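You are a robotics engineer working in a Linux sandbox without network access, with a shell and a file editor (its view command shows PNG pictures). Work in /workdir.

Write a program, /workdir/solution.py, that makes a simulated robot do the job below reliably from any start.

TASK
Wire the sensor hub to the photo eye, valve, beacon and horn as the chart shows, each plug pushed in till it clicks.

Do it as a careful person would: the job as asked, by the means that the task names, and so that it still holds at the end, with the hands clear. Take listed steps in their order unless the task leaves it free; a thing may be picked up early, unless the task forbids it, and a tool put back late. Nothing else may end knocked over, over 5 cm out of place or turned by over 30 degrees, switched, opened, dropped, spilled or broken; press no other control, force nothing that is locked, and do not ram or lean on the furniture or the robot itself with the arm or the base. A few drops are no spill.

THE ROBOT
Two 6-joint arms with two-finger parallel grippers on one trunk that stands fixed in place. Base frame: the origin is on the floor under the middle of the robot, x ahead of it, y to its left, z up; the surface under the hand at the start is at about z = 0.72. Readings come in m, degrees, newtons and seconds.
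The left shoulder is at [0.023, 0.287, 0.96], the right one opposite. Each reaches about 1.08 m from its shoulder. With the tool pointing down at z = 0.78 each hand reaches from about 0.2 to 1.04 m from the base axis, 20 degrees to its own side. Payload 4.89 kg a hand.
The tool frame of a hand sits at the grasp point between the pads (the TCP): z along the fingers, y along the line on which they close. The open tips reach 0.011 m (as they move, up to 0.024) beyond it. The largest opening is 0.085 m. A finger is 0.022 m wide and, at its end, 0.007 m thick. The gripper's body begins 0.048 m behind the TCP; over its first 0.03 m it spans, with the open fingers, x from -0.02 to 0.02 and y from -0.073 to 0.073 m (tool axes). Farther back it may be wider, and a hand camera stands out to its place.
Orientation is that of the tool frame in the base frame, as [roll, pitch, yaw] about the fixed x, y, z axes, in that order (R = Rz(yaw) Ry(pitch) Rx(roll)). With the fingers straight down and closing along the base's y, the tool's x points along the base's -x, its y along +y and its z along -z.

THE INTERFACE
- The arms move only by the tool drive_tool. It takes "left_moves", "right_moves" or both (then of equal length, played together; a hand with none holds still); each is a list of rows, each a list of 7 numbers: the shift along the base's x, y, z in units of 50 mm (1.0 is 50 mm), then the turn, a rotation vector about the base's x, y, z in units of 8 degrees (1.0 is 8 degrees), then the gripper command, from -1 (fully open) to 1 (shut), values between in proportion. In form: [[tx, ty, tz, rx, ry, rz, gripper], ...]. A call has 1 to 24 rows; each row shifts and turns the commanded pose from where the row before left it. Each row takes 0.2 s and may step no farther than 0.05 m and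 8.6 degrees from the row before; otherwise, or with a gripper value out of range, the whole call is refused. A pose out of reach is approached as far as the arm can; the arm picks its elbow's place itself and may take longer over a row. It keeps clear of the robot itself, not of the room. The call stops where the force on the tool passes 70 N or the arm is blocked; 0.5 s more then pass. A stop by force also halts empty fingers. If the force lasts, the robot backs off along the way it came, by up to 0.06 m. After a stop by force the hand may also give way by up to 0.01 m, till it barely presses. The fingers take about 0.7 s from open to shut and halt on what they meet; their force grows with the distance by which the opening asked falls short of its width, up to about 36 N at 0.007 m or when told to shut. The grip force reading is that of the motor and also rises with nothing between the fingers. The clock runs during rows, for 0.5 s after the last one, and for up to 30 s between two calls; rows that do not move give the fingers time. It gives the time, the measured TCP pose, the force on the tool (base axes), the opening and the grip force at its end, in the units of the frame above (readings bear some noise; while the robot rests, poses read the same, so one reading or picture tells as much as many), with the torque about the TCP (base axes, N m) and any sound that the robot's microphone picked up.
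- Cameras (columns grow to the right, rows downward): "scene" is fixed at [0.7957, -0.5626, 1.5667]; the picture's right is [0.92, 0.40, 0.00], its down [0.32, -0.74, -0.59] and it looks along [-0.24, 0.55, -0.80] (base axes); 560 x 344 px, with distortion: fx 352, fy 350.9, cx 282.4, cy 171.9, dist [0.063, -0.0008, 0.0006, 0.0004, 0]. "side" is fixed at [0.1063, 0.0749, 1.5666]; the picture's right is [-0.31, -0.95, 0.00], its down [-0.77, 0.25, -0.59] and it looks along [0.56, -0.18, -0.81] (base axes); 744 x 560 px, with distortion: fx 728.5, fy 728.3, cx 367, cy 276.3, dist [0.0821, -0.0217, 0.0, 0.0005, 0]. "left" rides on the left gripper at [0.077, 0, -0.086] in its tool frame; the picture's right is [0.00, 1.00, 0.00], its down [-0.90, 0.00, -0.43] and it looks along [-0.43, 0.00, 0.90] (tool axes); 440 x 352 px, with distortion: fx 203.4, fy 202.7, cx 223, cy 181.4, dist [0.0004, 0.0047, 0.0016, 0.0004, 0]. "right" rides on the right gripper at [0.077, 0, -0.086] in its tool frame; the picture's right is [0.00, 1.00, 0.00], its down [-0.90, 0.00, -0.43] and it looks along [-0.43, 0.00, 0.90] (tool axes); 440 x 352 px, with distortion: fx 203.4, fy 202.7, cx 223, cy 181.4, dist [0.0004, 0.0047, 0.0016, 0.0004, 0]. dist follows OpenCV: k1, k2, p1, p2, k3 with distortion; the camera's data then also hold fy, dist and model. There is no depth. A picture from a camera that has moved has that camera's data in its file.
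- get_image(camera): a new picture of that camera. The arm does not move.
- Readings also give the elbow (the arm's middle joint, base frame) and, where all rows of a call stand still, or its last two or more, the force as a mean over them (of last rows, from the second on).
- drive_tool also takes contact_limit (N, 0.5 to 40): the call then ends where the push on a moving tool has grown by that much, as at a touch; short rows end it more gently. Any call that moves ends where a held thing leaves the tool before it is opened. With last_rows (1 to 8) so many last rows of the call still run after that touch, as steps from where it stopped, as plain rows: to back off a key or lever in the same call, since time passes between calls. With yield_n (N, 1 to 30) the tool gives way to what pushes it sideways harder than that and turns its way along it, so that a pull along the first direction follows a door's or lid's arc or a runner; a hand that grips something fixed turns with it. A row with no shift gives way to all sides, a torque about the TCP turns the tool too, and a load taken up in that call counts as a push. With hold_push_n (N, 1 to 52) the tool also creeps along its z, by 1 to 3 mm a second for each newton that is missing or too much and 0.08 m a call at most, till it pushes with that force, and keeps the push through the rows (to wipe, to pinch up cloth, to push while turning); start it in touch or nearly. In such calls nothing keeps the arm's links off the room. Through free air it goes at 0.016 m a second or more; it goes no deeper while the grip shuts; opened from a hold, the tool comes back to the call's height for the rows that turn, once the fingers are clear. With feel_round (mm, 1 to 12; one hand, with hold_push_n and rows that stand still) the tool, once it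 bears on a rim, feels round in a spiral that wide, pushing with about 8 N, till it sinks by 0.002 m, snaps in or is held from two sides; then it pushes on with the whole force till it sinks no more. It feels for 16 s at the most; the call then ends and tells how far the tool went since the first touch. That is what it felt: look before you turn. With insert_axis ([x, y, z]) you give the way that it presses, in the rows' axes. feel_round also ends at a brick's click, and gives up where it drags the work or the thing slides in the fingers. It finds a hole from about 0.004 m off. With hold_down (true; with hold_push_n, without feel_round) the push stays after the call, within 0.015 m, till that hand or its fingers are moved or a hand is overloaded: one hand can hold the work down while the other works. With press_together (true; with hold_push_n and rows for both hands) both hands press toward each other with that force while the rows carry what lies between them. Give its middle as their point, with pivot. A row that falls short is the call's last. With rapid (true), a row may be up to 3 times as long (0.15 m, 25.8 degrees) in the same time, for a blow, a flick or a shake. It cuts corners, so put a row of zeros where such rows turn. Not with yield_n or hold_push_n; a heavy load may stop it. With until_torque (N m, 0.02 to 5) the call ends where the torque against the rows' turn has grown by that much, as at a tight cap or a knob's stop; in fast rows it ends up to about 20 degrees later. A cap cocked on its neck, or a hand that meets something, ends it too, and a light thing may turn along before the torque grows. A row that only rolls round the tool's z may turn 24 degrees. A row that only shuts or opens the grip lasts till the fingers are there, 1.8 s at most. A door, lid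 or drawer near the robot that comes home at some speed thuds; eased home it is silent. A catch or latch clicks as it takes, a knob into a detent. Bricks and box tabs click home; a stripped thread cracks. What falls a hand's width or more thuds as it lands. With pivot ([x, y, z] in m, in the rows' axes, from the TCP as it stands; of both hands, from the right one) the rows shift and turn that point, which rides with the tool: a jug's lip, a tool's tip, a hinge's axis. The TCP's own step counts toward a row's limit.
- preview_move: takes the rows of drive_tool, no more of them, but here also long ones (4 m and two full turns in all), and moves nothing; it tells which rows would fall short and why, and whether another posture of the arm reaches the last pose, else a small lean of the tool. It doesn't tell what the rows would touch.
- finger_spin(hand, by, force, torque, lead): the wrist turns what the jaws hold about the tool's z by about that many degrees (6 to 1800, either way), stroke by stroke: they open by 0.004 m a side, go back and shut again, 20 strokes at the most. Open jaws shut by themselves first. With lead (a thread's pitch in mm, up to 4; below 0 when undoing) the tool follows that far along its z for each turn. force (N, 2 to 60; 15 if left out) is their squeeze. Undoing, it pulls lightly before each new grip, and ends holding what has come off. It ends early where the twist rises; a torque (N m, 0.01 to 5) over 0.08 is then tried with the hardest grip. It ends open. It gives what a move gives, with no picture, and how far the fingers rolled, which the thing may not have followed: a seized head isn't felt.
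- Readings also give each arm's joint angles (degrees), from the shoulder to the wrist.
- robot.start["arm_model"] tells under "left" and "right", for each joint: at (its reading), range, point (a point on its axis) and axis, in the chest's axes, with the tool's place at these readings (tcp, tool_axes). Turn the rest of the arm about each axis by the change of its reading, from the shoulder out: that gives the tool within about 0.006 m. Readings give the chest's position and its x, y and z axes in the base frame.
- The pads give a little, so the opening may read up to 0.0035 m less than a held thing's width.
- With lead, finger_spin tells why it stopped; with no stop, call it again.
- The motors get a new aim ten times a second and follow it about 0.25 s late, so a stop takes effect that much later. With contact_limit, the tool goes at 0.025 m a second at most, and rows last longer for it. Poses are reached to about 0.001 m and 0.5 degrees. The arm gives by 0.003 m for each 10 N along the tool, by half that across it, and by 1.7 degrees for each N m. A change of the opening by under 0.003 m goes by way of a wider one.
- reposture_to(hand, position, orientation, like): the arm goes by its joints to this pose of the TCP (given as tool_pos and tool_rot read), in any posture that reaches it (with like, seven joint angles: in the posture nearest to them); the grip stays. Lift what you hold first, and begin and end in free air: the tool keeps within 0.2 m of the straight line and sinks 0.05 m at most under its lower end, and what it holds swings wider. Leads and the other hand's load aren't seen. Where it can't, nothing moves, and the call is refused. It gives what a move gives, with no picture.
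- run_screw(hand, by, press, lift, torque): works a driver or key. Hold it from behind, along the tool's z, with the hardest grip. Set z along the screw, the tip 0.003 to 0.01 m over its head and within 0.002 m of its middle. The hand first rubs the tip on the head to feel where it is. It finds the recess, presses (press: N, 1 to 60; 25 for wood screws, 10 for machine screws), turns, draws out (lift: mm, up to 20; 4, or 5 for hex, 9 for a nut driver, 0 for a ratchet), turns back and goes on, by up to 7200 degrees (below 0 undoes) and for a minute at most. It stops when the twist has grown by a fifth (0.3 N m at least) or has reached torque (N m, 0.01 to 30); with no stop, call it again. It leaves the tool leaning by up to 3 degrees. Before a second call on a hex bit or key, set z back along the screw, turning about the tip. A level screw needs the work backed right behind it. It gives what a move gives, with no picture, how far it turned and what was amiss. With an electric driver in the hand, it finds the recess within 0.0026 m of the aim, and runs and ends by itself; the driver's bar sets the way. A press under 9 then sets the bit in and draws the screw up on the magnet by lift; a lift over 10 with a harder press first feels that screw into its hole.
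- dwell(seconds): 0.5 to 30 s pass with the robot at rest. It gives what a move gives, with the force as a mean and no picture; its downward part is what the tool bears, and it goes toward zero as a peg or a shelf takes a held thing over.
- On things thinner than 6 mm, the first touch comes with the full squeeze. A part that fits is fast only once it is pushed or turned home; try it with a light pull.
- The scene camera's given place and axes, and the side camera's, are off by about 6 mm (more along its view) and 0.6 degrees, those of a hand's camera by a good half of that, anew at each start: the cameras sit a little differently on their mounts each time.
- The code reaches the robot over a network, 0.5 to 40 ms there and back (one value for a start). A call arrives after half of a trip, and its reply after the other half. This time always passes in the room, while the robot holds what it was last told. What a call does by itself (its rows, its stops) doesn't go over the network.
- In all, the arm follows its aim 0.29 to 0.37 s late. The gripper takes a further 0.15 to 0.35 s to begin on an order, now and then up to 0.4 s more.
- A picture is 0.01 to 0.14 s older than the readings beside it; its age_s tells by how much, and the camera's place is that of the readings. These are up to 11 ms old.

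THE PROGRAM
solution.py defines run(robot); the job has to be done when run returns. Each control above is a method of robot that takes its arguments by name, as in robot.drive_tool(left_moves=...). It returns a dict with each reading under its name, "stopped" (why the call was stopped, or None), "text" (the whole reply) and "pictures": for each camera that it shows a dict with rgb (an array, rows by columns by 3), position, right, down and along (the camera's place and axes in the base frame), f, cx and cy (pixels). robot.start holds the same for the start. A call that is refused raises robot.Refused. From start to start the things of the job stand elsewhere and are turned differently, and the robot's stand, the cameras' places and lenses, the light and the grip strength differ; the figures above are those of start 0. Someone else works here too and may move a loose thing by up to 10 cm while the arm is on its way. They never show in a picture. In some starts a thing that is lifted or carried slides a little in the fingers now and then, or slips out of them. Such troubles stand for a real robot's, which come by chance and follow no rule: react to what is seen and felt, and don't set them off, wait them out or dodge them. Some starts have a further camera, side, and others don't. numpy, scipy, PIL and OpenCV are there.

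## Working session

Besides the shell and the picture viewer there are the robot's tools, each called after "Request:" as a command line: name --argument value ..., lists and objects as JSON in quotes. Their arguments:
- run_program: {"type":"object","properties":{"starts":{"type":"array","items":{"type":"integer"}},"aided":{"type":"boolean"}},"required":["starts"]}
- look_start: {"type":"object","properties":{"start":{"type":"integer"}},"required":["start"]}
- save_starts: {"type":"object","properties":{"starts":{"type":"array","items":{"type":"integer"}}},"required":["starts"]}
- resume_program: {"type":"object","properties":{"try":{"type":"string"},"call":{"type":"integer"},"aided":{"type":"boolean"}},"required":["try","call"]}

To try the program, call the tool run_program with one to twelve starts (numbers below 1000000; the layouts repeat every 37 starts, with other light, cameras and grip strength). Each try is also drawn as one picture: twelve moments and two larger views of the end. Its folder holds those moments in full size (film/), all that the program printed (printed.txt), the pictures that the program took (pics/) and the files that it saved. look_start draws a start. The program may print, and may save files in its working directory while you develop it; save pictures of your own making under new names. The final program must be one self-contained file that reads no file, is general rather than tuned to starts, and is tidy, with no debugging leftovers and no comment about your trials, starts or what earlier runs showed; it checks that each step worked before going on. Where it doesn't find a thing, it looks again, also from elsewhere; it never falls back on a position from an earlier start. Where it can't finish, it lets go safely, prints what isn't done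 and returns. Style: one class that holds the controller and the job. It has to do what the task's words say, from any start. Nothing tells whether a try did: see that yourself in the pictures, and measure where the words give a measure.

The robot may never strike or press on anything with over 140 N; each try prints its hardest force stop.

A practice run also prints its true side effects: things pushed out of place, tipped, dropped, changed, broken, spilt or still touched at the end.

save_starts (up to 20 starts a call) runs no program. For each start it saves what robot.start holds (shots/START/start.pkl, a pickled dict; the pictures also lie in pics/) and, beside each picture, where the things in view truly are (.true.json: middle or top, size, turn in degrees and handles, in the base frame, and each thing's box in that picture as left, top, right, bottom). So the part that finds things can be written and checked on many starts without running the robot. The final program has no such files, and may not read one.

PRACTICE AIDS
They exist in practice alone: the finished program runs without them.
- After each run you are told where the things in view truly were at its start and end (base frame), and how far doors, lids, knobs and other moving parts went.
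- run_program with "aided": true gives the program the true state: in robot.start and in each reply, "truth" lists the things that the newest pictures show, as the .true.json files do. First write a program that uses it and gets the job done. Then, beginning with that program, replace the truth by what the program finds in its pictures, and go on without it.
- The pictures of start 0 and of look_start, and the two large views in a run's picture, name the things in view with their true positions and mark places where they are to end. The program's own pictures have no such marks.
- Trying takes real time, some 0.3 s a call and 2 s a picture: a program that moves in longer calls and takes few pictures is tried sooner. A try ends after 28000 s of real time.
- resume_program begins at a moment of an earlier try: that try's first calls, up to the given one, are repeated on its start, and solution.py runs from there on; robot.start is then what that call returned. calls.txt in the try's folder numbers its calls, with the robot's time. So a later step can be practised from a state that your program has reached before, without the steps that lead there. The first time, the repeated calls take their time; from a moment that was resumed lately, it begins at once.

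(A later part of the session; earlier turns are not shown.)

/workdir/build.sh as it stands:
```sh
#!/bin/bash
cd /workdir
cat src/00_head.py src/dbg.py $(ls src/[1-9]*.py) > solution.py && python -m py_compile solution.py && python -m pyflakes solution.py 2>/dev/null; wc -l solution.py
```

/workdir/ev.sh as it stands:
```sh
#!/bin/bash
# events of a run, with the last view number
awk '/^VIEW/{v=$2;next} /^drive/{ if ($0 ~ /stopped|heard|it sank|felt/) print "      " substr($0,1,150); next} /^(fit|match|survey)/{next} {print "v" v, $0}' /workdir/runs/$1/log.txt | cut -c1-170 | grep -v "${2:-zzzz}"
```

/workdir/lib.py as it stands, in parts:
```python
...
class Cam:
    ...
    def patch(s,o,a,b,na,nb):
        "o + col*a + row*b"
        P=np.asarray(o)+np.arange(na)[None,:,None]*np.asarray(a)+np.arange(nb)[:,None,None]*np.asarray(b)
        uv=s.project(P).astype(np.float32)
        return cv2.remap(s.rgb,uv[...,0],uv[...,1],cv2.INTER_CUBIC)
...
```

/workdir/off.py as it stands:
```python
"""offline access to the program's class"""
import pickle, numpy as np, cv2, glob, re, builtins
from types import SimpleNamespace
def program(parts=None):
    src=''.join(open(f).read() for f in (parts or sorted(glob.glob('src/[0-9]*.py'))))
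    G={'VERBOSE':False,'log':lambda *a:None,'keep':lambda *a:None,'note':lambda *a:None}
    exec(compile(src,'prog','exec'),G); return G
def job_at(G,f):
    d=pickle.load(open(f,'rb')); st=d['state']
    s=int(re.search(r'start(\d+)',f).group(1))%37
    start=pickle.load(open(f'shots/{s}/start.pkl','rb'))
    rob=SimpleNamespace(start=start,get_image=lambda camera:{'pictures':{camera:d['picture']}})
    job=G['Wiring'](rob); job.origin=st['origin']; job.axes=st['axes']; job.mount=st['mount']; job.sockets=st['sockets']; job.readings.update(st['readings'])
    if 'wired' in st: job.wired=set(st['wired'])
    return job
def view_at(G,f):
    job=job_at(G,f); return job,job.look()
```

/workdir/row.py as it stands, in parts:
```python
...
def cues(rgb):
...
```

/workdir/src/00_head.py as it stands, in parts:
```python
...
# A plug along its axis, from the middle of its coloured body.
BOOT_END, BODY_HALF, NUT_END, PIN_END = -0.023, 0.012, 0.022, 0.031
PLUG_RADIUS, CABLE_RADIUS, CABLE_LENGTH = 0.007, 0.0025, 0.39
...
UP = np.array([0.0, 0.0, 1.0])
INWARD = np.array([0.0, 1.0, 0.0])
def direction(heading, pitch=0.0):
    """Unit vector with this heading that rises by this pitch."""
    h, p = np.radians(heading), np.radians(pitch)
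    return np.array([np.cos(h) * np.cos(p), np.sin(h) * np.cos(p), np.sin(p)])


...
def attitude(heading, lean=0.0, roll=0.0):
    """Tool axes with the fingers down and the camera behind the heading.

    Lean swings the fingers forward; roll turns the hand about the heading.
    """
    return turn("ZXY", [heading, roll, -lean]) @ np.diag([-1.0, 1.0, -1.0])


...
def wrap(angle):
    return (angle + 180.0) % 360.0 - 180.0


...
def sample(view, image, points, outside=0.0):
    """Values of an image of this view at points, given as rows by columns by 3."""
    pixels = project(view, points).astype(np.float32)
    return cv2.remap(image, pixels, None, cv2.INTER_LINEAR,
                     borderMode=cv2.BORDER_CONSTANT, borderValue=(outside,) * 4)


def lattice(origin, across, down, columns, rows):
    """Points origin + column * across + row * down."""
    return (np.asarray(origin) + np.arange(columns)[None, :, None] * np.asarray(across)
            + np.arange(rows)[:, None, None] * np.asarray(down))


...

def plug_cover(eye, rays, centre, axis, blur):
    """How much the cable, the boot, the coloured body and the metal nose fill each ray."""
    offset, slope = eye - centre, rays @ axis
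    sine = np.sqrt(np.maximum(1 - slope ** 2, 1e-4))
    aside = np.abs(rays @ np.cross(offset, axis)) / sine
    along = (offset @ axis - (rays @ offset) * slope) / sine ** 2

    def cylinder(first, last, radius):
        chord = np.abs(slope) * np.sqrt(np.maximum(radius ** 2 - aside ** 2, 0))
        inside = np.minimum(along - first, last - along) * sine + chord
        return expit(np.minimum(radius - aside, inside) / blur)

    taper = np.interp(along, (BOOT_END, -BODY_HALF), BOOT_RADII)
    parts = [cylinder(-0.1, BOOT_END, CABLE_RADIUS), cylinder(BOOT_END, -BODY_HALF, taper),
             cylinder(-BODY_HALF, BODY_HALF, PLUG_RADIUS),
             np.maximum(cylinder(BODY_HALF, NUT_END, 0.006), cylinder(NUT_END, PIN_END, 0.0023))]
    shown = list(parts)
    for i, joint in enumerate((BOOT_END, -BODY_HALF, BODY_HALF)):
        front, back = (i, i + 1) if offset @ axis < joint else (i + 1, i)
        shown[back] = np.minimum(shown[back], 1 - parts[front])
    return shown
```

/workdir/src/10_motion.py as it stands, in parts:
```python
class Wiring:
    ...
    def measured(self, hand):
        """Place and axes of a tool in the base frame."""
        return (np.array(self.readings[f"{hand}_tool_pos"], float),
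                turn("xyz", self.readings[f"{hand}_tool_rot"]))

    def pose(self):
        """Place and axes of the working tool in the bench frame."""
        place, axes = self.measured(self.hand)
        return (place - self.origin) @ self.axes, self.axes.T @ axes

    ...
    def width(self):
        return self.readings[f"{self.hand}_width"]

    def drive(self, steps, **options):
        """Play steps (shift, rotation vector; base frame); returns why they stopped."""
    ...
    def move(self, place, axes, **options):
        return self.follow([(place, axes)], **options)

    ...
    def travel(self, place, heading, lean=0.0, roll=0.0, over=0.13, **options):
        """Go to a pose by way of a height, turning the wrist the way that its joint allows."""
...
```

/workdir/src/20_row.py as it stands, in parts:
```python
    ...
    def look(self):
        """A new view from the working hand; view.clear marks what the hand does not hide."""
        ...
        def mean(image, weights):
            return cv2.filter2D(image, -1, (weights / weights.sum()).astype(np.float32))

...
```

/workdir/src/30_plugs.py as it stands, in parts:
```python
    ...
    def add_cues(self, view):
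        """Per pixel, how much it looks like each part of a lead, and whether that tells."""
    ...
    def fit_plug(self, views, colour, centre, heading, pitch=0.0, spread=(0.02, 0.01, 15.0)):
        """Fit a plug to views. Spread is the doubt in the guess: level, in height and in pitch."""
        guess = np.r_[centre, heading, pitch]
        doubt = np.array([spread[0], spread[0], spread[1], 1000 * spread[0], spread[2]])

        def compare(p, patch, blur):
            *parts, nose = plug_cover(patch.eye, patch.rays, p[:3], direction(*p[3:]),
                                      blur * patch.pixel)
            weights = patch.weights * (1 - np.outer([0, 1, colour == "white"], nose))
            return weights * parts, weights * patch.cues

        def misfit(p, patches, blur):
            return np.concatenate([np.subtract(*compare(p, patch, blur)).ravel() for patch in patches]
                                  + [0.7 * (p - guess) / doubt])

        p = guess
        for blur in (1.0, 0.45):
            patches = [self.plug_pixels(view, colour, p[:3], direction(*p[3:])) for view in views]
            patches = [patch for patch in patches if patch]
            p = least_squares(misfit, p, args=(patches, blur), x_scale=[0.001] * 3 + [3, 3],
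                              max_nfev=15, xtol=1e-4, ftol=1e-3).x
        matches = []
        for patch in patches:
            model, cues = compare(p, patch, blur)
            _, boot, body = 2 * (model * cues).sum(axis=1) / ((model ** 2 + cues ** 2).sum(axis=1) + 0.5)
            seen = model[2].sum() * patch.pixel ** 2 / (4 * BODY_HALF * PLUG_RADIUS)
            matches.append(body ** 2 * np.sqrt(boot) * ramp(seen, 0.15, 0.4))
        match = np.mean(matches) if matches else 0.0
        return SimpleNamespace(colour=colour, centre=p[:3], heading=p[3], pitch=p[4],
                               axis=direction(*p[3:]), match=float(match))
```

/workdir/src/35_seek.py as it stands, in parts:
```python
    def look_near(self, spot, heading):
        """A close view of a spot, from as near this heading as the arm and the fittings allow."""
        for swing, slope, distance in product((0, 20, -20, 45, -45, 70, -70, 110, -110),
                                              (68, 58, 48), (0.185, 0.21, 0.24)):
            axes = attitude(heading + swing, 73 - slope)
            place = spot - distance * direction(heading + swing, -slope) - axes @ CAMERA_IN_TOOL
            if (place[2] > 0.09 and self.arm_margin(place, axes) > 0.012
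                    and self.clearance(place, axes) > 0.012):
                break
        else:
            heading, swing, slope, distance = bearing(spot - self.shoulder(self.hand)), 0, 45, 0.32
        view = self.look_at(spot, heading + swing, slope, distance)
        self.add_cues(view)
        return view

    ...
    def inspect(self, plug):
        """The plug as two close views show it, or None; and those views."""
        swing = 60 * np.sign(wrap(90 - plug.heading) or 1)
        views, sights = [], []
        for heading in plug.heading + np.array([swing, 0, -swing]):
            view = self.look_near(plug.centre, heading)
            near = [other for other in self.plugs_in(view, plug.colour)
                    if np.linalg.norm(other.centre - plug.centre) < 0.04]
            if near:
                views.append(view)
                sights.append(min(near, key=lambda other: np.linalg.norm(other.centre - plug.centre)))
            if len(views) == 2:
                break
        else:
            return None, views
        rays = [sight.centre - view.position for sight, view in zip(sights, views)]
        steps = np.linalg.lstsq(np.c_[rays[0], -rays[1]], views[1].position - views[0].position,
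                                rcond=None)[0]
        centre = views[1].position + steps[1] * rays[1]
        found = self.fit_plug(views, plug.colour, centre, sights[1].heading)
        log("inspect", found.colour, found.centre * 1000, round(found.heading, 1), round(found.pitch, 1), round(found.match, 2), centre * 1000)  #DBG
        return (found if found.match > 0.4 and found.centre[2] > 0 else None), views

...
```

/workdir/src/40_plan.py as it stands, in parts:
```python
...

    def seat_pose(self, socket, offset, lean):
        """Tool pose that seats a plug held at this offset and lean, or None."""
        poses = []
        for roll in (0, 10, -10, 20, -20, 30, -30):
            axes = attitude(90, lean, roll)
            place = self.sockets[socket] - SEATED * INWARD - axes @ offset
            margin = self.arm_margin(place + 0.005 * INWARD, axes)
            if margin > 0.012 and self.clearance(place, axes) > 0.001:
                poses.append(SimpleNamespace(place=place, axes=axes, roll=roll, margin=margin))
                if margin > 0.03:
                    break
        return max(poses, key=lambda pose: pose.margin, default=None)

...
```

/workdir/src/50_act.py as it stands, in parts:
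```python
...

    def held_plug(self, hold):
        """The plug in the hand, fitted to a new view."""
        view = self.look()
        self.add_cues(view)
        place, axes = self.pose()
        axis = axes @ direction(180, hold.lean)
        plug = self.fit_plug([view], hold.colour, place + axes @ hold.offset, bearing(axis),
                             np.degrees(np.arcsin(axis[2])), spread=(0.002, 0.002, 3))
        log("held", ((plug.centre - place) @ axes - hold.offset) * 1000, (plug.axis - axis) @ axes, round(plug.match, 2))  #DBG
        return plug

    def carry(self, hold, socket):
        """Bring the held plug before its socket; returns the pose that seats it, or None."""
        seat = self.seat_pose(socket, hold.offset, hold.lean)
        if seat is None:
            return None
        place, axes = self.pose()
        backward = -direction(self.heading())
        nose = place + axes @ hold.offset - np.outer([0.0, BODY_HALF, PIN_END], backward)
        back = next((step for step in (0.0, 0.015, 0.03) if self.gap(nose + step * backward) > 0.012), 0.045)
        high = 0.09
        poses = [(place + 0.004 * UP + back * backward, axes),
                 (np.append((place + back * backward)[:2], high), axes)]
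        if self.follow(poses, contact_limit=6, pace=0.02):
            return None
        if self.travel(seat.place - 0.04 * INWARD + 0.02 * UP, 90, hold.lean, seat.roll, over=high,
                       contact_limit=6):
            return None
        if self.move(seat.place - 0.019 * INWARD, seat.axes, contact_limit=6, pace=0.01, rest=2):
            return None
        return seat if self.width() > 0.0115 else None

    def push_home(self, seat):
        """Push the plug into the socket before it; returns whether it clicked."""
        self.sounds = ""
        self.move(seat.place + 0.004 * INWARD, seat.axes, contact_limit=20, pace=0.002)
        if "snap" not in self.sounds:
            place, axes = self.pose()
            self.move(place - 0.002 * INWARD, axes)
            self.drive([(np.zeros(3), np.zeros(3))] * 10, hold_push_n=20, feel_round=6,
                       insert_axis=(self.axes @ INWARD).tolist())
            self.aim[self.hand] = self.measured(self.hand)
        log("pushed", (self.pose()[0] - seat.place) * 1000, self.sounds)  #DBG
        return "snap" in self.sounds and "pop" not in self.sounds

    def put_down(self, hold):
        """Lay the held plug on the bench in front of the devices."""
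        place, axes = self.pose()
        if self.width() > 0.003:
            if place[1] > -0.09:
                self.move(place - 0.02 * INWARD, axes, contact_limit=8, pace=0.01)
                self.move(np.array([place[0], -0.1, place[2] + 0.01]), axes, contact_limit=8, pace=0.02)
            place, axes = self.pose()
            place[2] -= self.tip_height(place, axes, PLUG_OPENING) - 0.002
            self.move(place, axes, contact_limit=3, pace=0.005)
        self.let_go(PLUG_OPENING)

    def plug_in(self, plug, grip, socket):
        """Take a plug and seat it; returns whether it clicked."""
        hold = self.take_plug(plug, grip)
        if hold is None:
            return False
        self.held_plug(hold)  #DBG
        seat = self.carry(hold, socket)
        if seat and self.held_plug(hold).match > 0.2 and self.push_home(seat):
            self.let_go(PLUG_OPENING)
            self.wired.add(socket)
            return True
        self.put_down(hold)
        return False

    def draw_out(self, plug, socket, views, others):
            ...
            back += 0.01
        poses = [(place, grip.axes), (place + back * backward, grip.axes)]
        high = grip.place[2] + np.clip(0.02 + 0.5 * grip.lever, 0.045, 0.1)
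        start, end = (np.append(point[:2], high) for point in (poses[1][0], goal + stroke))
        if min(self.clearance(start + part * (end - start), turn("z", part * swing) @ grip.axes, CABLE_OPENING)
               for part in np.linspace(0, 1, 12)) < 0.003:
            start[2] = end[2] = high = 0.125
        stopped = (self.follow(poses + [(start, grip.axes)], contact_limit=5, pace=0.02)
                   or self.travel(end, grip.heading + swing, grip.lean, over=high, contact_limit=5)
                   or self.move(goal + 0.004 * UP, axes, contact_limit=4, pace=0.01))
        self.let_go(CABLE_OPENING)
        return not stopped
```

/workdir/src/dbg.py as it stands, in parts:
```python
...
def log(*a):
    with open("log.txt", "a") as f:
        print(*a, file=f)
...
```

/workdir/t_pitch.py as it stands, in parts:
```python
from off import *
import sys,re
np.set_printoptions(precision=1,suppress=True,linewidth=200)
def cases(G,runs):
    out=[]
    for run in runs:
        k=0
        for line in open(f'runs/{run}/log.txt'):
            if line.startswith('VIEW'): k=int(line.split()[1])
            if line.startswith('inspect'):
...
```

```bash
cd /workdir && python - <<'EOF'
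import re
h=open('src/00_head.py').read()
h=h.replace('''def plug_cover(eye, rays, centre, axis, blur):
    """How much the cable, the boot, the coloured body and the metal nose fill each ray."""''','''def plug_cover(eye, rays, centre, axis, blur, stretch=1.0):
    """How much the cable, the boot, the coloured body and the metal nose fill each ray."""''')
h=h.replace('''    along = (offset @ axis - (rays @ offset) * slope) / sine ** 2
''','''    along = (offset @ axis - (rays @ offset) * slope) / sine ** 2 / stretch
''')
open('src/00_head.py','w').write(h)
p=open('src/30_plugs.py').read()
p=p.replace('''        guess = np.r_[centre, heading, pitch]
        doubt = np.array([spread[0], spread[0], spread[1], 1000 * spread[0], spread[2]])
''','''        guess = np.r_[centre, heading, pitch, 1.0]
        doubt = np.array([spread[0], spread[0], spread[1], 1000 * spread[0], spread[2], STRETCH])
''')
p=p.replace('''p[:3], direction(*p[3:]),
                                      blur * patch.pixel)''','''p[:3], direction(*p[3:5]),
                                      blur * patch.pixel, p[5])''')
p=p.replace('direction(*p[3:])','direction(*p[3:5])').replace('x_scale=[0.001] * 3 + [3, 3],','x_scale=[0.001] * 3 + [3, 3, 0.05],')
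p=p.replace('match=float(match))','match=float(match), stretch=p[5])')
open('src/30_plugs.py','w').write(p)
EOF
cat > t_p2.py <<'EOF'
from t_pitch import *
G=program(); G['STRETCH']=1e-4; C=cases(G,sys.argv[1:])
def go(C):
    return np.array([(p.centre[2]*1000,p.pitch,p.match*100,p.stretch*100) for p in (job.fit_plug(vs,col,c,h) for run,k,col,c,h,job,vs in C)])
for st in (1e-4,0.01,0.1):
  for bh in (0.012,0.0124):
    G['STRETCH']=st; G['BODY_HALF']=bh; R=go(C); print(st,bh,np.median(R,axis=0),R.std(axis=0))
for c,r in zip(C,R): print(c[:3],r)
EOF
python t_p2.py 009_start2 009_start32
```

```text
0.0001 0.012 [  7.6   3.6  89.1 100. ] [0.7 2.1 5.6 0. ]
0.0001 0.0124 [  7.3   0.8  88.7 100. ] [0.8 2.3 5.5 0. ]
0.01 0.012 [ 7.7  3.9 89.2 99.1] [0.7 1.9 5.6 0.4]
0.01 0.0124 [ 7.5  2.1 89.  98.4] [0.7 2.1 5.6 0.5]
0.1 0.012 [ 7.9  4.8 89.3 97.3] [0.7 1.5 5.7 1.3]
0.1 0.0124 [ 7.8  4.1 89.1 95.6] [0.7 1.6 5.7 1.3]
('009_start2', 15, 'red') [ 7.9  3.7 87.  95.6]
('009_start2', 19, 'white') [ 7.9  0.3 91.7 95.7]
('009_start2', 25, 'red') [ 7.9  3.9 88.5 95.1]
('009_start2', 31, 'red') [ 7.4  3.5 87.7 94.8]
('009_start2', 35, 'red') [ 7.   2.9 93.5 95.3]
('009_start2', 47, 'blue') [ 8.   5.4 91.2 96.3]
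('009_start2', 53, 'blue') [ 7.6  3.5 87.3 96.2]
('009_start2', 59, 'blue') [ 7.6  4.5 81.1 97.3]
('009_start2', 76, 'green') [ 7.7  4.6 90.9 96.4]
('009_start2', 82, 'green') [ 7.   3.3 89.3 96. ]
('009_start2', 95, 'white') [ 8.6  4.3 87.9 94.9]
('009_start2', 99, 'white') [ 8.2  1.7 92.2 95.7]
('009_start2', 116, 'white') [ 7.8  4.2 87.7 94.7]
('009_start2', 120, 'white') [ 7.4  1.5 92.5 95.8]
('009_start2', 127, 'white') [ 8.   2.4 88.  93.6]
('009_start2', 134, 'white') [ 9.1  4.3 86.9 94.5]
('009_start2', 138, 'white') [ 8.5  2.  93.  95.8]
('009_start32', 15, 'white') [ 8.2  4.5 90.9 96.3]
('009_start32', 26, 'red') [ 7.4  7.  90.7 94.9]
('009_start32', 37, 'white') [ 9.6  7.  89.4 93.6]
('009_start32', 42, 'red') [ 6.4  5.  93.7 94.8]
('009_start32', 49, 'red') [ 7.4  3.5 73.2 94.4]
('009_start32', 53, 'red') [ 8.9 -0.3 67.7 94.9]
('009_start32', 57, 'red') [ 7.6  2.7 80.7 94.5]
('009_start32', 63, 'blue') [ 7.1  6.2 88.9 97.3]
('009_start32', 69, 'blue') [ 7.3  5.7 91.2 96.2]
('009_start32', 73, 'blue') [ 6.8  3.7 82.4 96.8]
('009_start32', 79, 'blue') [ 8.3  5.2 88.8 95.6]
('009_start32', 83, 'blue') [ 7.8  4.7 92.6 96.4]
('009_start32', 94, 'green') [ 7.1  5.2 93.1 95.5]
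('009_start32', 100, 'green') [ 7.   3.7 92.8 95. ]
('009_start32', 111, 'white') [  8.5   4.9  79.4 101.3]
('009_start32', 115, 'white') [ 8.4  3.8 94.3 96.2]
('009_start32', 121, 'blue') [ 7.6  5.7 88.1 97.1]
('009_start32', 127, 'white') [ 8.4  5.2 87.1 96.3]
('009_start32', 134, 'white') [ 8.1  3.4 92.2 95.2]
```

```bash
cd /workdir && python - <<'EOF'
def sub(f,*pairs):
    s=open(f).read()
    for a,b in pairs:
        assert s.count(a)==1,(f,a,s.count(a))
        s=s.replace(a,b)
    open(f,'w').write(s)
sub('src/00_head.py',(', blur, stretch=1.0):',', blur):'),(' / sine ** 2 / stretch',' / sine ** 2'),
    ('-0.023, 0.012, 0.022, 0.031','-0.023, 0.0124, 0.022, 0.031'))
s=open('src/30_plugs.py').read()
s=s.replace('pitch, 1.0]','pitch]').replace(', STRETCH]',']').replace(', p[5])',')').replace('p[3:5]','p[3:]').replace('[3, 3, 0.05]','[3, 3]').replace(', stretch=p[5])',')')
open('src/30_plugs.py','w').write(s)
sub('src/35_seek.py',
('''    def look_near(self, spot, heading):
        """A close view of a spot, from as near this heading as the arm and the fittings allow."""
        for swing, slope, distance in product((0, 20, -20, 45, -45, 70, -70, 110, -110),
                                              (68, 58, 48), (0.185, 0.21, 0.24)):''',
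'''    def look_near(self, spot, heading, slopes):
        """A close view of a spot, from as near this heading as the arm and the fittings allow."""
        for swing, slope, distance in product((0, 20, -20, 45, -45, 70, -70, 110, -110),
                                              slopes, (0.185, 0.21, 0.24)):'''),
('''        swing = 60 * np.sign(wrap(90 - plug.heading) or 1)
        views, sights = [], []
        for heading in plug.heading + np.array([swing, 0, -swing]):
            view = self.look_near(plug.centre, heading)
''','''        side = 70 * np.sign(wrap(90 - plug.heading) or 1)
        views, sights = [], []
        for swing in (side, 0, -side):
            view = self.look_near(plug.centre, plug.heading + swing, (48, 58, 68) if swing else (68, 58, 48))
'''),
('''        return (found if found.match''','''        if found.centre[2] < PLUG_RADIUS + 0.0023 and abs(found.pitch) < 6:
            found = self.fit_plug(views, plug.colour, np.append(found.centre[:2], PLUG_RADIUS),
                                  found.heading, spread=(0.02, 0.00002, 0.02))
            log("  flat", found.centre * 1000, round(found.heading, 1), round(found.pitch, 1), round(found.match, 2))  #DBG
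        return (found if found.match'''))
sub('src/40_plan.py',
('''    def seat_pose(self, socket, offset, lean):''','''    def seat_pose(self, socket, offset, lean, rolls=(0, 10, -10, 20, -20, 30, -30)):'''),
('''        for roll in (0, 10, -10, 20, -20, 30, -30):
            axes = attitude(90''','''        for roll in rolls:
            axes = attitude(90'''))
s=open('src/50_act.py').read()
a=s.index('    def held_plug'); b=s.index('    def carry')
s=s[:a]+'''    def held_plug(self, hold):  #DBG
        view = self.look()  #DBG
        self.add_cues(view)  #DBG
        place, axes = self.pose()  #DBG
        axis = axes @ direction(180, hold.lean)  #DBG
        line = lattice(place + axes @ hold.offset - 0.045 * axis - 0.001 * axes[:, 1], 0.001 * axes[:, 1], 0.0005 * axis, 3, 90)  #DBG
        cable = sample(view, view.cues["cable"], line).mean(axis=1)  #DBG
        log("held", -45 + 0.5 * np.cumsum(cable - 0.3).argmax(), round(float(cable.max()), 2), self.width())  #DBG

'''+s[b:]
a=s.index('    def push_home'); b=s.index('    def put_down')
s=s[:a]+'''    def push_home(self, hold, socket, seat):
        """Push the plug into the socket before it; returns whether it clicked.

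        A pin that misses is felt into the hole. If it then sticks, the hand is
        swung about the pin's tip till the plug lies along the socket's axis.
        """
        self.sounds = ""
        self.move(seat.place + 0.007 * INWARD, seat.axes, contact_limit=20, pace=0.002)
        log("pushed", (self.pose()[0] - seat.place) * 1000, self.sounds)  #DBG
        if "snap" not in self.sounds:
            place, axes = self.pose()
            self.move(place - 0.002 * INWARD, axes)
            self.drive([(np.zeros(3), np.zeros(3))] * 10, hold_push_n=20, feel_round=8,
                       insert_axis=(self.axes @ INWARD).tolist())
            self.aim[self.hand] = self.measured(self.hand)
            log("felt", (self.pose()[0] - seat.place) * 1000, self.sounds)  #DBG
        off = self.pose()[0] - seat.place
        rise = -off @ attitude(90, 0, seat.roll)[:, 2]
        for part in (0.8, 0.4, 1.2) if off[1] > -0.008 else ():
            tilt = np.degrees(np.arctan(part * rise / PIN_END))
            level = self.seat_pose(socket, hold.offset, hold.lean + tilt, [seat.roll])
            if level and "snap" not in self.sounds:
                place = level.place + off * [1, 0, 1] + part * rise * attitude(90, 0, seat.roll)[:, 2]
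                self.move(place + (off[1] - 0.002) * INWARD, level.axes, contact_limit=15, pace=0.002)
                self.move(place + 0.007 * INWARD, level.axes, contact_limit=20, pace=0.002)
                log("levelled", round(tilt, 1), (self.pose()[0] - level.place) * 1000, self.sounds)  #DBG
        return "snap" in self.sounds and "pop" not in self.sounds

'''+s[b:]
open('src/50_act.py','w').write(s)
sub('src/50_act.py',
('''        if seat and self.held_plug(hold).match > 0.2 and self.push_home(seat):
''','''        self.held_plug(hold)  #DBG
        if seat and self.push_home(hold, socket, seat):
'''),
('''                   or self.travel(end, grip.heading + swing, grip.lean, over=high, contact_limit=5)
                   or self.move(goal + 0.004 * UP, axes, contact_limit=4, pace=0.01))
''','''                   or self.travel(end, grip.heading + swing, grip.lean, over=high, contact_limit=5))
        if stopped:
            goal, axes = self.pose()
            goal[2] = grip.place[2]
        self.move(goal + 0.004 * UP, axes, contact_limit=4, pace=0.01)
'''),('        high = 0.09\n','        high = 0.08\n'))
EOF
./build.sh
```

```text
1145 solution.py
```

Request:
run_program --starts '[2,32,23,5]'

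```text
start 2: the program ran to its end; ended at 437 s after 220 calls; force stops 0; side effects: none; picture: runs/010_start2/film.png
truly, at the start (base frame, m): lead with red plugs middle [0.794, 0.058, 0.723]; red plug middle [0.631, 0.213, 0.727], turned -124.0 degrees; red plug middle [0.956, -0.097, 0.727], turned -137.0 degrees; lead with green plugs middle [0.603, -0.026, 0.723]; green plug middle [0.756, -0.19, 0.727], turned 54.0 degrees; green plug middle [0.448, 0.137, 0.727], turned -127.0 degrees; lead with white plugs middle [0.752, -0.044, 0.723]; white plug middle [0.616, 0.135, 0.727], turned 32.0 degrees; white plug middle [0.887, -0.224, 0.727], turned 174.0 degrees; lead with blue plugs middle [0.645, 0.0, 0.723]; blue plug middle [0.797, -0.165, 0.727], turned 44.0 degrees; blue plug middle [0.491, 0.164, 0.727], turned 42.0 degrees
truly, at the end (base frame, m): lead with red plugs middle [0.731, -0.038, 0.734]; red plug middle [0.732, 0.114, 0.75], turned -47.0 degrees; red plug middle [0.889, -0.044, 0.75], turned 137.0 degrees; lead with green plugs middle [0.607, 0.086, 0.735]; green plug middle [0.761, 0.084, 0.75], turned -46.0 degrees; green plug middle [0.6, 0.246, 0.75], turned 144.0 degrees; lead with white plugs middle [0.795, -0.1, 0.734]; white plug middle [0.791, 0.054, 0.75], turned -48.0 degrees; white plug middle [0.953, -0.108, 0.75], turned 136.0 degrees; lead with blue plugs middle [0.667, 0.026, 0.735]; blue plug middle [0.821, 0.024, 0.75], turned -45.0 degrees; blue plug middle [0.663, 0.182, 0.75], turned 164.0 degrees; wiring chart middle [0.931, 0.294, 0.853], turned -28.0 degrees
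All eight plugs clicked home.
setbacks {'port 1': 0.25, 'beacon': 0.25} clock 437.0 views 65

start 32: the program ran to its end; ended at 660 s after 346 calls; force stops 0; side effects: none; picture: runs/010_start32/film.png
truly, at the start (base frame, m): lead with red plugs middle [0.745, -0.053, 0.723]; red plug middle [0.577, 0.096, 0.727], turned -121.0 degrees; red plug middle [0.913, -0.203, 0.727], turned -136.0 degrees; lead with green plugs middle [0.669, -0.094, 0.723]; green plug middle [0.839, -0.24, 0.727], turned 60.0 degrees; green plug middle [0.498, 0.052, 0.727], turned -120.0 degrees; lead with white plugs middle [0.686, 0.07, 0.723]; white plug middle [0.51, 0.21, 0.727], turned 46.0 degrees; white plug middle [0.861, -0.071, 0.727], turned -167.0 degrees; lead with blue plugs middle [0.614, 0.013, 0.723]; blue plug middle [0.768, -0.151, 0.727], turned 44.0 degrees; blue plug middle [0.46, 0.177, 0.727], turned 42.0 degrees; wiring chart middle [0.958, 0.187, 0.853], turned -29.0 degrees
truly, at the end (base frame, m): lead with red plugs middle [0.731, -0.039, 0.735]; red plug middle [0.732, 0.114, 0.75], turned 141.0 degrees; red plug middle [0.889, -0.044, 0.75], turned -52.0 degrees; lead with green plugs middle [0.608, 0.083, 0.738]; green plug middle [0.761, 0.084, 0.75], turned -48.0 degrees; green plug middle [0.6, 0.245, 0.75], turned -37.0 degrees; lead with white plugs middle [0.794, -0.1, 0.734]; white plug middle [0.791, 0.054, 0.75], turned 137.0 degrees; white plug middle [0.953, -0.108, 0.75], turned 141.0 degrees; lead with blue plugs middle [0.66, 0.03, 0.736]; blue plug middle [0.82, 0.024, 0.75], turned 146.0 degrees; blue plug middle [0.663, 0.18, 0.75], turned 133.0 degrees; wiring chart middle [0.958, 0.187, 0.853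], turned -29.0 degrees
All eight plugs clicked home.
setbacks {'port 2': 13} clock 660.4 views 109

start 23: the program ran to its end; ended at 453 s after 234 calls; force stops 0; side effects: none; picture: runs/010_start23/film.png
truly, at the start (base frame, m): lead with red plugs middle [0.627, 0.121, 0.723]; red plug middle [0.402, 0.113, 0.727], turned -76.0 degrees; red plug middle [0.851, 0.128, 0.727], turned -92.0 degrees; lead with green plugs middle [0.697, 0.035, 0.723]; green plug middle [0.918, 0.073, 0.727], turned 102.0 degrees; green plug middle [0.473, 0.027, 0.727], turned 83.0 degrees; lead with white plugs middle [0.572, 0.065, 0.723]; white plug middle [0.348, 0.053, 0.727], turned 87.0 degrees; white plug middle [0.797, 0.075, 0.727], turned -106.0 degrees; lead with blue plugs middle [0.575, -0.012, 0.723]; blue plug middle [0.799, 0.001, 0.727], turned 94.0 degrees; blue plug middle [0.351, -0.027, 0.727], turned 94.0 degrees; wiring chart middle [0.636, 0.437, 0.853], turned -4.0 degrees
truly, at the end (base frame, m): lead with red plugs middle [0.693, 0.04, 0.734]; red plug middle [0.587, 0.148, 0.75], turned -10.0 degrees; red plug middle [0.81, 0.148, 0.75], turned 0.0 degrees; lead with green plugs middle [0.518, 0.039, 0.736]; green plug middle [0.629, 0.148, 0.75], turned 0.0 degrees; green plug middle [0.4, 0.148, 0.75], turned -177.0 degrees; lead with white plugs middle [0.781, 0.041, 0.735]; white plug middle [0.671, 0.148, 0.75], turned -1.0 degrees; white plug middle [0.899, 0.147, 0.75], turned -180.0 degrees; lead with blue plugs middle [0.6, 0.039, 0.738]; blue plug middle [0.713, 0.148, 0.75], turned -180.0 degrees; blue plug middle [0.49, 0.148, 0.75], turned 8.0 degrees
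All eight plugs clicked home.
setbacks {'port 2': 1, 'beacon': 1.25} clock 453.5 views 69

start 5: the program ran to its end; ended at 726 s after 343 calls; force stops 0; side effects: none; picture: runs/010_start5/film.png
truly, at the start (base frame, m): lead with red plugs middle [0.718, 0.081, 0.723]; red plug middle [0.556, 0.236, 0.727], turned -123.0 degrees; red plug middle [0.881, -0.075, 0.727], turned -137.0 degrees; lead with green plugs middle [0.739, -0.081, 0.724]; green plug middle [0.917, -0.216, 0.727], turned 55.0 degrees; green plug middle [0.556, 0.048, 0.728], turned 71.0 degrees; lead with white plugs middle [0.774, -0.006, 0.723]; white plug middle [0.607, 0.144, 0.727], turned 43.0 degrees; white plug middle [0.94, -0.158, 0.727], turned -170.0 degrees; lead with blue plugs middle [0.645, -0.046, 0.723]; blue plug middle [0.775, -0.229, 0.727], turned 36.0 degrees; blue plug middle [0.515, 0.138, 0.727], turned 35.0 degrees; wiring chart middle [0.955, 0.181, 0.853], turned -47.0 degrees
truly, at the end (base frame, m): lead with red plugs middle [0.73, -0.038, 0.733]; red plug middle [0.732, 0.114, 0.75], turned -73.0 degrees; red plug middle [0.889, -0.044, 0.75], turned 153.0 degrees; lead with green plugs middle [0.608, 0.086, 0.735]; green plug middle [0.761, 0.084, 0.75], turned -46.0 degrees; green plug middle [0.599, 0.246, 0.75], turned 137.0 degrees; lead with white plugs middle [0.777, -0.069, 0.728]; white plug middle [0.645, 0.101, 0.727], turned 27.0 degrees; white plug middle [0.953, -0.108, 0.749], turned 142.0 degrees; lead with blue plugs middle [0.666, 0.026, 0.737]; blue plug middle [0.821, 0.025, 0.75], turned -44.0 degrees; blue plug middle [0.663, 0.182, 0.75], turned 162.0 degrees; wiring chart middle [0.955, 0.181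, 0.853], turned -47.0 degrees
Not done: no plug in port 3.
setbacks {'port 3': 16, 'beacon': 0.25} clock 725.6 views 132
```

```bash
cd /workdir && sed -i 's#^awk.*#awk '"'"'/^VIEW/{v=$2;next} /^drive/{ if ($0 ~ /stopped|heard|it sank|felt/) print "      " substr($0,1,110); next} /^(fit|match|survey)/{next} {print "v" v, $0}'"'"' /workdir/runs/$1/log.txt | sed "s/(right hand): //; s/the force on the tool changed.*/touch/" | cut -c1-150 | grep -Ev "${2:-zzzz}"#' ev.sh && ./ev.sh 010_start2 "drive|flat"; ./ev.sh 010_start32 "drive|flat|held"; ./ev.sh 010_start23 "drive|flat|held"; ./ev.sh 010_start5 "drive|flat|held"
```

```text
v8 TASK red beacon [239.4  -7.    7. ]
v10 inspect red [241.2  -6.7   6.9] 2.1 1.6 0.81 [241.   -6.8   6.8]
v10 draw_out [111.   -6.2   0. ] 5 0 130 to [ 180. -120.    7.] -40
v12 TASK red beacon [ 193.4 -102.1    7. ]
v14 inspect red [ 194.5 -101.9    6.5] 331.1 -0.3 0.84 [ 194.5 -102.     6.8]
v14 take 0.3 [-0.6  0.  18.6] 3.0000340742909914 0
v15 held -20.5 1.0 0.0144
v16 held -21.5 1.0 0.0144
v16 pushed [ 0.3 -0.4 -0.4] heard: snap
v18 TASK red port 1 [-200.2  -26.4    7. ]
v20 inspect red [-200.   -26.5    7.3] 153.4 -0.1 0.85 [-199.9  -26.6    7.3]
v20 draw_out [-155.  -49.    0.] 146 0 50 to [-190. -120.    7.] -176
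v22 TASK white horn [ 283.3 -140.3    7. ]
v24 inspect white [ 283.5 -140.2    7.8] 353.9 1.3 0.83 [ 283.2 -140.3    8.4]
v24 take 1.0 [-1.1 -0.  19.3] 2.99987439335428 0
v25 held -22.0 1.0 0.0143
v26 held -23.0 1.0 0.0143
v26 pushed [ 0.2  0.8 -0.3] heard: snap
v28 TASK white port 3 [-114.3 -103.1    7. ]
v30 inspect white [-113.1 -103.4    8.4] 165.8 1.7 0.76 [-112.5 -103.6    8.4]
v30 take 0.3 [ 0.9  0.  18.7] 2.999774611505335 0
v31 held -23.0 1.0 0.0143
v32 held -23.5 1.0 0.014
v32 pushed [ 0.1  0.4 -0.9] heard: snap
v34 TASK red port 1 [-174.3 -111.9    7. ]
v36 inspect red [-174.6 -111.7    7.2] 164.0 -0.7 0.81 [-174.5 -111.8    7.2]
v36 take -0.2 [-0.1 -0.  18.1] 2.999574078647913 0
v37 held -20.5 1.0 0.014
v38 held -21.5 1.0 0.0143
v38 pushed [ 0.5 -0.7 -0.1] heard: snap
v40 TASK blue valve [-261.9 -141.5    7. ]
v42 inspect blue [-262.  -141.7    7.4] 174.3 0.8 0.8 [-261.9 -141.7    7.4]
v42 take -1.0 [ 0.3  0.  17.3] 3.000097403776299 0
v43 held -21.5 1.0 0.0143
v44 held -22.0 1.0 0.0143
v44 pushed [ 0.1 -0.4 -0.4] heard: snap
v46 TASK blue port 4 [ 193.3 -173.8    7. ]
v48 inspect blue [ 193.8 -173.5    7.1] 4.6 -0.2 0.79 [ 194.  -173.5    7.4]
v48 take -0.3 [-0.9  0.  18.1] 2.999899491105262 0
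v49 held -21.5 1.0 0.0142
v50 held -22.5 1.0 0.0144
v50 pushed [ 0.5  0.3 -0.2] heard: snap
v52 TASK green eye [-276.5 -201.     7. ]
v54 inspect green [-276.6 -200.9    7.1] 177.8 0.8 0.84 [-276.6 -200.9    7.3]
v54 take 0.1 [ 1.6  0.  18.4] 3.000208846452474 0
v55 held -22.0 1.0 0.0143
v56 held -23.0 1.0 0.0143
v56 pushed [ 0.3 -0.1 -0.1] heard: snap
v58 TASK green port 2 [ 101.1 -211.2    7. ]
v60 inspect green [ 101.8 -210.9    6.8] 353.9 -0.3 0.82 [ 101.9 -210.9    7.2]
v60 take 0.6 [-0.1 -0.  18.9] 2.999989219305069 0
v61 held -21.0 1.0 0.0141
v62 held -22.0 1.0 0.0144
v62 pushed [ 0.2 -0.4  0. ] heard: snap
v65 seated port 1 [-0.1 -2.2 -0.1] 91 0.82
v65 seated beacon [-0.3 -1.5 -0.1] 91 0.86
v65 seated eye [ 0.1 -1.5 -0.1] 90 0.9
v65 seated port 2 [-0.3 -2.  -0.1] 89 0.88
v65 seated port 3 [ 0.1 -0.7 -0.1] 90 0.85
v65 seated horn [ 0.1 -0.1  0. ] 89 0.86
v65 seated port 4 [-0.1 -1.7 -0.1] 89 0.83
v65 seated valve [ 0.1 -0.8 -0. ] 91 0.84
v8 TASK white horn [155.6 -55.4   7. ]
v10 inspect white [156.3 -56.3   8.8] 6.2 4.2 0.85 [155.7 -56.5   9.3]
v10 take -0.7 [ 0.9  0.  20.2] 18.000619138040218 0
v12 pushed [ 0.7 -1.2 -0. ] heard: snap
v14 TASK white port 3 [-121.4 -105.9    7. ]
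v16 inspect white [-121.9 -106.9    8.6] 170.4 3.3 0.78 [-121.3 -107.1    8.8]
v16 take 0.2 [ 0.4 -0.  18.5] 3.000518131870075 0
v18 pushed [ 0.5  0.1 -0.4] heard: snap
v20 TASK red port 1 [-155.2 -138.2    7. ]
v22 inspect red [-156.2 -138.     6.8] 183.7 0.7 0.86 [-156.1 -138.     7. ]
v22 take -0.2 [-0.5 -0.  18.1] 3.000262335741365 0
v24 pushed [ 0.9 -1.   0.2] heard: snap
v26 TASK red beacon [ 296.2 -113.3    7. ]
v28 inspect red [ 297.3 -113.1    6.4] 16.3 1.4 0.89 [ 297.1 -113.2    6.6]
v28 take 0.2 [-0.3  0.  18.5] 3.0008155699321857 0
v30 pushed [ 0.6 -2.7  0.1] heard: snap
v32 TASK blue port 4 [ 144.5 -187.2    7. ]
v34 inspect blue [ 144.4 -187.4    7.7] -2.0 -0.3 0.82 [ 144.4 -187.4    7.8]
v34 take 3.3 [ 0.1  0.  21.7] 2.9999286827677194 0
v36 pushed [ 0.7 -2.6 -0.3] heard: snap
v38 TASK blue valve [-294.8 -164.3    7. ]
v40 inspect blue [-295.6 -164.3    7.1] 175.4 1.2 0.81 [-295.4 -164.4    7.2]
v40 take -0.2 [-0.2 -0.  18.1] 3.0004638822285483 0
v42 pushed [ 0.6 -1.   0.1] heard: snap
v44 TASK green eye [-180.9 -225.3    7. ]
v46 inspect green [-181.1 -225.6    7.2] 183.8 1.1 0.86 [-180.8 -225.7    7.5]
v46 take 0.3 [ 0.1  0.  18.7] 3.0003516949596807 0
v48 pushed [ 0.9 -1.4 -0.6] heard: snap
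v50 TASK green port 2 [ 105. -186.    7.]
v52 inspect green [ 104.9 -185.8    6.7] -1.9 -1.8 0.84 [ 104.9 -185.9    6.8]
v52 take 6.4 [-0.1 -0.  24.7] 2.999537499088968 0
v52 SETBACK port 2
v54 TASK green port 2 [ 104.7 -185.7    6.9]
v56 inspect green [ 104.8 -186.1    6.9] -1.9 -2.3 0.84 [ 104.9 -186.2    7.1]
v56 draw_out [  27.3 -188.2    0. ] 4 0 78 to [  80. -210.    7.] -14
v56 SETBACK port 2
v58 TASK green port 2 [ 104.5 -186.1    7. ]
v60 inspect green [ 104.7 -186.     7.1] -2.3 -1.8 0.84 [ 104.8 -186.1    7.5]
v60 draw_out [  14.7 -188.1    0. ] 1 0 90 to [  80. -210.    7.] -14
v60 SETBACK port 2
v62 TASK green port 2 [ 104.8 -186.1    6.9]
v64 inspect green [ 104.7 -186.2    6.9] -2.1 -1.7 0.83 [ 104.8 -186.3    7.2]
v64 draw_out [  67.  -183.7    0. ] -2 0 38 to [  80. -210.    7.] -14
v64 SETBACK port 2
v66 TASK green port 2 [ 104.7 -186.     6.9]
v68 inspect green [ 104.7 -186.     6.9] -2.1 -1.7 0.84 [ 104.9 -186.1    7.1]
v68 draw_out [  42.  -185.4    0. ] 8 0 63 to [  80. -210.    7.] -14
v68 SETBACK port 2
v70 TASK green port 2 [ 104.9 -186.     6.9]
v72 inspect green [ 104.8 -185.8    6.9] -2.2 -1.9 0.84 [ 104.8 -185.9    7.1]
v72 draw_out [  54.5 -184.1    0. ] 4 0 50 to [  80. -210.    7.] -14
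v72 SETBACK port 2
v74 TASK green port 2 [ 104.8 -185.9    6.9]
v76 inspect green [ 104.6 -186.1    7.1] -2.2 -2.2 0.84 [ 104.7 -186.2    7.4]
v76 draw_out [   2.1 -187.2    0. ] -1 0 103 to [  80. -210.    7.] -14
v76 SETBACK port 2
v78 TASK green port 2 [ 105.  -186.     6.9]
v80 inspect green [ 104.8 -186.     6.8] -2.0 -1.2 0.84 [ 104.7 -186.1    7. ]
v80 draw_out [ -10.2 -187.7    0. ] 0 0 115 to [  80. -210.    7.] -15
v80 SETBACK port 2
v82 TASK green port 2 [ 104.7 -186.     6.9]
v84 inspect green [ 104.7 -186.     6.8] -2.3 -1.8 0.84 [ 104.8 -186.     7.1]
v84 draw_out [ -22.9 -187.1    0. ] 0 0 128 to [  80. -210.    7.] -14
v84 SETBACK port 2
v86 TASK green port 2 [ 104.9 -186.3    6.9]
v88 inspect green [ 104.7 -186.2    7.3] -2.0 -2.1 0.84 [ 104.7 -186.3    7.5]
v88 draw_out [ -35.2 -187.1    0. ] -3 0 140 to [  80. -210.    7.] -14
v88 SETBACK port 2
v90 TASK green port 2 [ 104.5 -186.2    7. ]
v92 inspect green [ 104.8 -186.1    6.7] -2.1 -1.8 0.84 [ 104.9 -186.2    7.1]
v92 draw_out [ -47.6 -185.6    0. ] -14 0 153 to [  80. -210.    7.] -14
v92 SETBACK port 2
v94 TASK green port 2 [ 104.9 -185.9    6.9]
v96 inspect green [ 104.7 -185.9    6.6] -2.5 -1.4 0.84 [ 104.8 -186.     6.9]
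v96 draw_out [ -59.5 -180.4    0. ] -22 0 166 to [  80. -210.    7.] -14
v96 SETBACK port 2
v98 TASK green port 2 [ 105. -186.    7.]
v100 inspect green [ 104.6 -185.8    7. ] -2.2 -1.6 0.84 [ 104.6 -185.9    7.2]
v100 draw_out [ -71.  -175.4    0. ] -24 0 178 to [  80. -210.    7.] -14
v100 SETBACK port 2
v102 TASK green port 2 [ 107.  -196.5    6.9]
v104 inspect green [ 107.3 -196.1    7. ] 354.5 1.1 0.83 [ 107.1 -196.1    7.3]
v104 take 1.8 [ 0.4 -0.  20.1] 3.0003487439926895 0
v106 pushed [ 0.5 -2.9 -0.3] heard: snap
v109 seated beacon [ 0.2 -1.9 -0.1] 91 0.87
v109 seated port 1 [ 0.1 -2.2 -0.1] 92 0.88
v109 seated eye [ 1.4 -1.9 -0.1] 93 0.91
v109 seated port 2 [-0.2 -1.8 -0.1] 88 0.88
v109 seated horn [ 0.8 -0.6  0. ] 88 0.82
v109 seated port 3 [ 0.3 -0.6 -0. ] 91 0.83
v109 seated valve [ 1.4 -2.4 -0. ] 94 0.83
v109 seated port 4 [-0.3 -2.3 -0.1] 87 0.78
v8 TASK red port 1 [-242.9  -51.1    7. ]
v10 inspect red [-244.2  -51.1    6.8] 183.0 1.0 0.82 [-244.1  -51.2    7. ]
v10 take -0.1 [-1.   0.  18.2] 3.0005467812599185 0
v12 pushed [ 0.5 -1.6 -0.3] heard: snap
v14 TASK red beacon [255.8 -12.2   7. ]
v16 inspect red [256.5 -13.2   7.4] 20.3 1.4 0.85 [256.1 -13.4   7.8]
v16 draw_out [158.5 -43.1   0. ] 28 8 103 to [ 250. -150.    7.] -19
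v18 TASK white horn [144.3 -88.8   7. ]
v20 inspect white [144.6 -90.1   9.5] 3.9 5.1 0.82 [143.9 -90.2   9.7]
v20 take 1.9 [ 2.1  0.  20.2] 18.05155914396817 0
v22 pushed [-0.2 -8.8 -1.1] 
v22 felt [-0.7  2.1  2.3] heard: snap
v24 TASK white port 3 [-119.7 -110.3    7. ]
v26 inspect white [-119.7 -110.7    9.1] 172.0 5.4 0.73 [-118.9 -110.8    9.2]
v26 take 1.7 [ 0.3 -0.  20. ] 3.0009426784762825 0
v28 pushed [ 0.1 -0.9  0.1] heard: snap
v30 TASK red beacon [ 281.8 -116.     7. ]
v32 inspect red [ 282.6 -115.4    7.1] 22.1 -1.1 0.88 [ 282.3 -115.7    7.3]
v32 draw_out [ 218.4 -137.     0. ] 12 8 68 to [ 260. -180.    7.] 0
v32 SETBACK beacon
v34 TASK green eye [-174.4 -141.3    7. ]
v36 inspect green [-174.7 -141.4    6.8] 178.2 1.3 0.81 [-174.7 -141.5    7.3]
v36 take 0.6 [ 1.4  0.  18.9] 3.0005921893737466 0
v38 pushed [ 0.5 -1.8 -0.6] heard: snap
v40 TASK red beacon [ 273.4 -124.1    7. ]
v42 inspect red [ 274.5 -123.7    5.9] 21.7 -0.1 0.89 [ 274.4 -123.9    6.4]
v42 take 0.5 [-0.   0.  22.1] 23.000034621871958 0
v44 pushed [ 0.3  0.1 -1.1] heard: snap
v46 TASK green port 2 [ 113.8 -185.6    7. ]
v48 inspect green [ 114.4 -185.3    7.5] 0.6 -0.9 0.73 [ 114.1 -186.     8.6]
v48 draw_out [  61.7 -185.7    0. ] 1 0 53 to [  70. -220.    7.] -22
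v48 SETBACK port 2
v50 TASK blue valve [-293.1 -206.7    7. ]
v52 inspect blue [-293.7 -207.     7.1] 189.3 2.8 0.81 [-293.6 -207.     7.2]
v52 take -0.2 [-0.  -0.  18.1] 3.0010844060641313 0
v54 pushed [ 0.3 -1.4 -0.5] heard: snap
v56 TASK blue port 4 [ 178.  -201.1    7. ]
v58 inspect blue [ 178.6 -201.5    7. ] 4.6 2.8 0.84 [ 178.3 -201.5    7.3]
v58 take 0.9 [ 0.   0.  19.2] 3.000978518047924 0
v60 pushed [ 0.5 -2.   0.2] heard: snap
v62 TASK green port 2 [ 106.9 -184.7    7. ]
v64 inspect green [ 108.  -185.2    6.7] 354.8 -2.9 0.82 [ 108.2 -185.3    7.1]
v64 take 3.0 [ 0.1  0.  21.3] 2.9992342233234996 0
v66 pushed [-0.1 -2.7 -0.3] heard: snap
v69 seated port 1 [ 0.2 -2.  -0.1] 91 0.85
v69 seated beacon [ 0.2 -2.  -0.1] 91 0.74
v69 seated port 2 [-0.3 -1.9 -0.1] 88 0.85
v69 seated eye [ 0.3 -2.  -0.1] 90 0.89
v69 seated horn [ 0.8 -1.3  0. ] 86 0.67
v69 seated port 3 [ 0.7 -1.2  0. ] 90 0.72
v69 seated valve [ 0.4 -1.6 -0. ] 89 0.76
v69 seated port 4 [ 0.3 -1.8 -0.1] 91 0.7
v8 TASK red port 1 [-269.1  -55.3    7. ]
v10 inspect red [-270.   -55.2    6.7] 182.3 0.8 0.83 [-269.8  -55.3    6.8]
v10 take 0.5 [-0.4 -0.  18.8] 3.000371912599988 0
v12 pushed [ 0.4 -0.3  0.1] heard: snap
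v14 TASK red beacon [252.6 -22.2   7. ]
v16 inspect red [252.9 -21.4   7. ] 41.2 1.8 0.85 [252.7 -21.7   7.3]
v16 draw_out [158.4 -91.5   0. ] 41 0 118 to [ 200. -100.    7.] 18
v18 TASK red beacon [181.9 -77.3   7. ]
v20 inspect red [182.1 -78.8  11.3] 61.6 1.3 0.82 [182.  -79.3  11.7]
v20 take -0.2 [-0.3 -0.  17.6] 9.323488917958613 0
v22 pushed [ 0.5 -1.8  0.4] heard: snap
v24 TASK white horn [277.  -71.3   7. ]
v26 inspect white [277.2 -72.4   9.6] 1.4 7.2 0.84 [276.3 -72.4   9.4]
v26 take 0.6 [ 0.4 -0.  18.5] 15.16002715036698 0
v28 pushed [ 0.3 -8.4  0.1] 
v28 felt [-1.9 -1.3  7.5] 
v28 levelled 11.3 [0.3 0.4 1. ] heard: snap
v30 TASK white port 3 [-111.3  -87.     7. ]
v35 TASK white port 3 [-111.5  -87.4    7. ]
v40 TASK green eye [-133.5 -219.9    6.9]
v42 inspect green [-134.1 -220.2    6.8] 196.9 0.9 0.84 [-133.7 -220.2    6.8]
v42 take 0.1 [-0.3  0.  18.4] 3.000517784039438 0
v44 pushed [ 0.5 -0.1 -0.2] heard: snap
v46 TASK green port 2 [ 113.8 -170.4    6.9]
v48 inspect green [ 113.4 -170.3    6.8] 3.9 -2.2 0.82 [ 113.5 -170.4    7.2]
v48 take 4.0 [ 1.  -0.  22.3] 2.9993848892555435 0
v50 pushed [ 0.2 -0.5  0. ] heard: snap
v52 TASK white port 3 [-111.5  -87.1    7. ]
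v57 TASK blue valve [-229.7 -154.3    7. ]
v59 inspect blue [-230.  -154.7    7.3] 171.1 2.5 0.81 [-229.8 -154.7    7.2]
v59 take -0.2 [-1.3 -0.  18.1] 3.0008989410032583 0
v61 pushed [ 0.3 -0.4 -0.1] heard: snap
v63 TASK blue port 4 [ 184.2 -221.6    7. ]
v65 inspect blue [ 184.5 -221.2    6.9] 352.2 0.7 0.81 [ 184.4 -221.2    7. ]
v65 take -0.3 [-1.5  0.  18.1] 3.000287436107846 0
v67 pushed [ 0.2 -0.4 -0.3] heard: snap
v69 TASK white port 3 [-112.  -88.    7.]
v74 TASK white port 3 [-111.5  -87.1    7. ]
v79 TASK white port 3 [-111.5  -87.3    7. ]
v84 TASK white port 3 [-111.4  -87.1    7. ]
v89 TASK white port 3 [-111.5  -86.7    7. ]
v94 TASK white port 3 [-111.5  -87.4    7. ]
v99 TASK white port 3 [-111.5  -87.1    7. ]
v104 TASK white port 3 [-111.4  -87.3    7. ]
v109 TASK white port 3 [-111.3  -87.2    7. ]
v114 TASK white port 3 [-111.1  -86.9    7. ]
v119 TASK white port 3 [-111.4  -87.5    7. ]
v124 TASK white port 3 [-111.3  -87.     7. ]
v129 TASK white port 3 [-112.8  -87.9    7. ]
```

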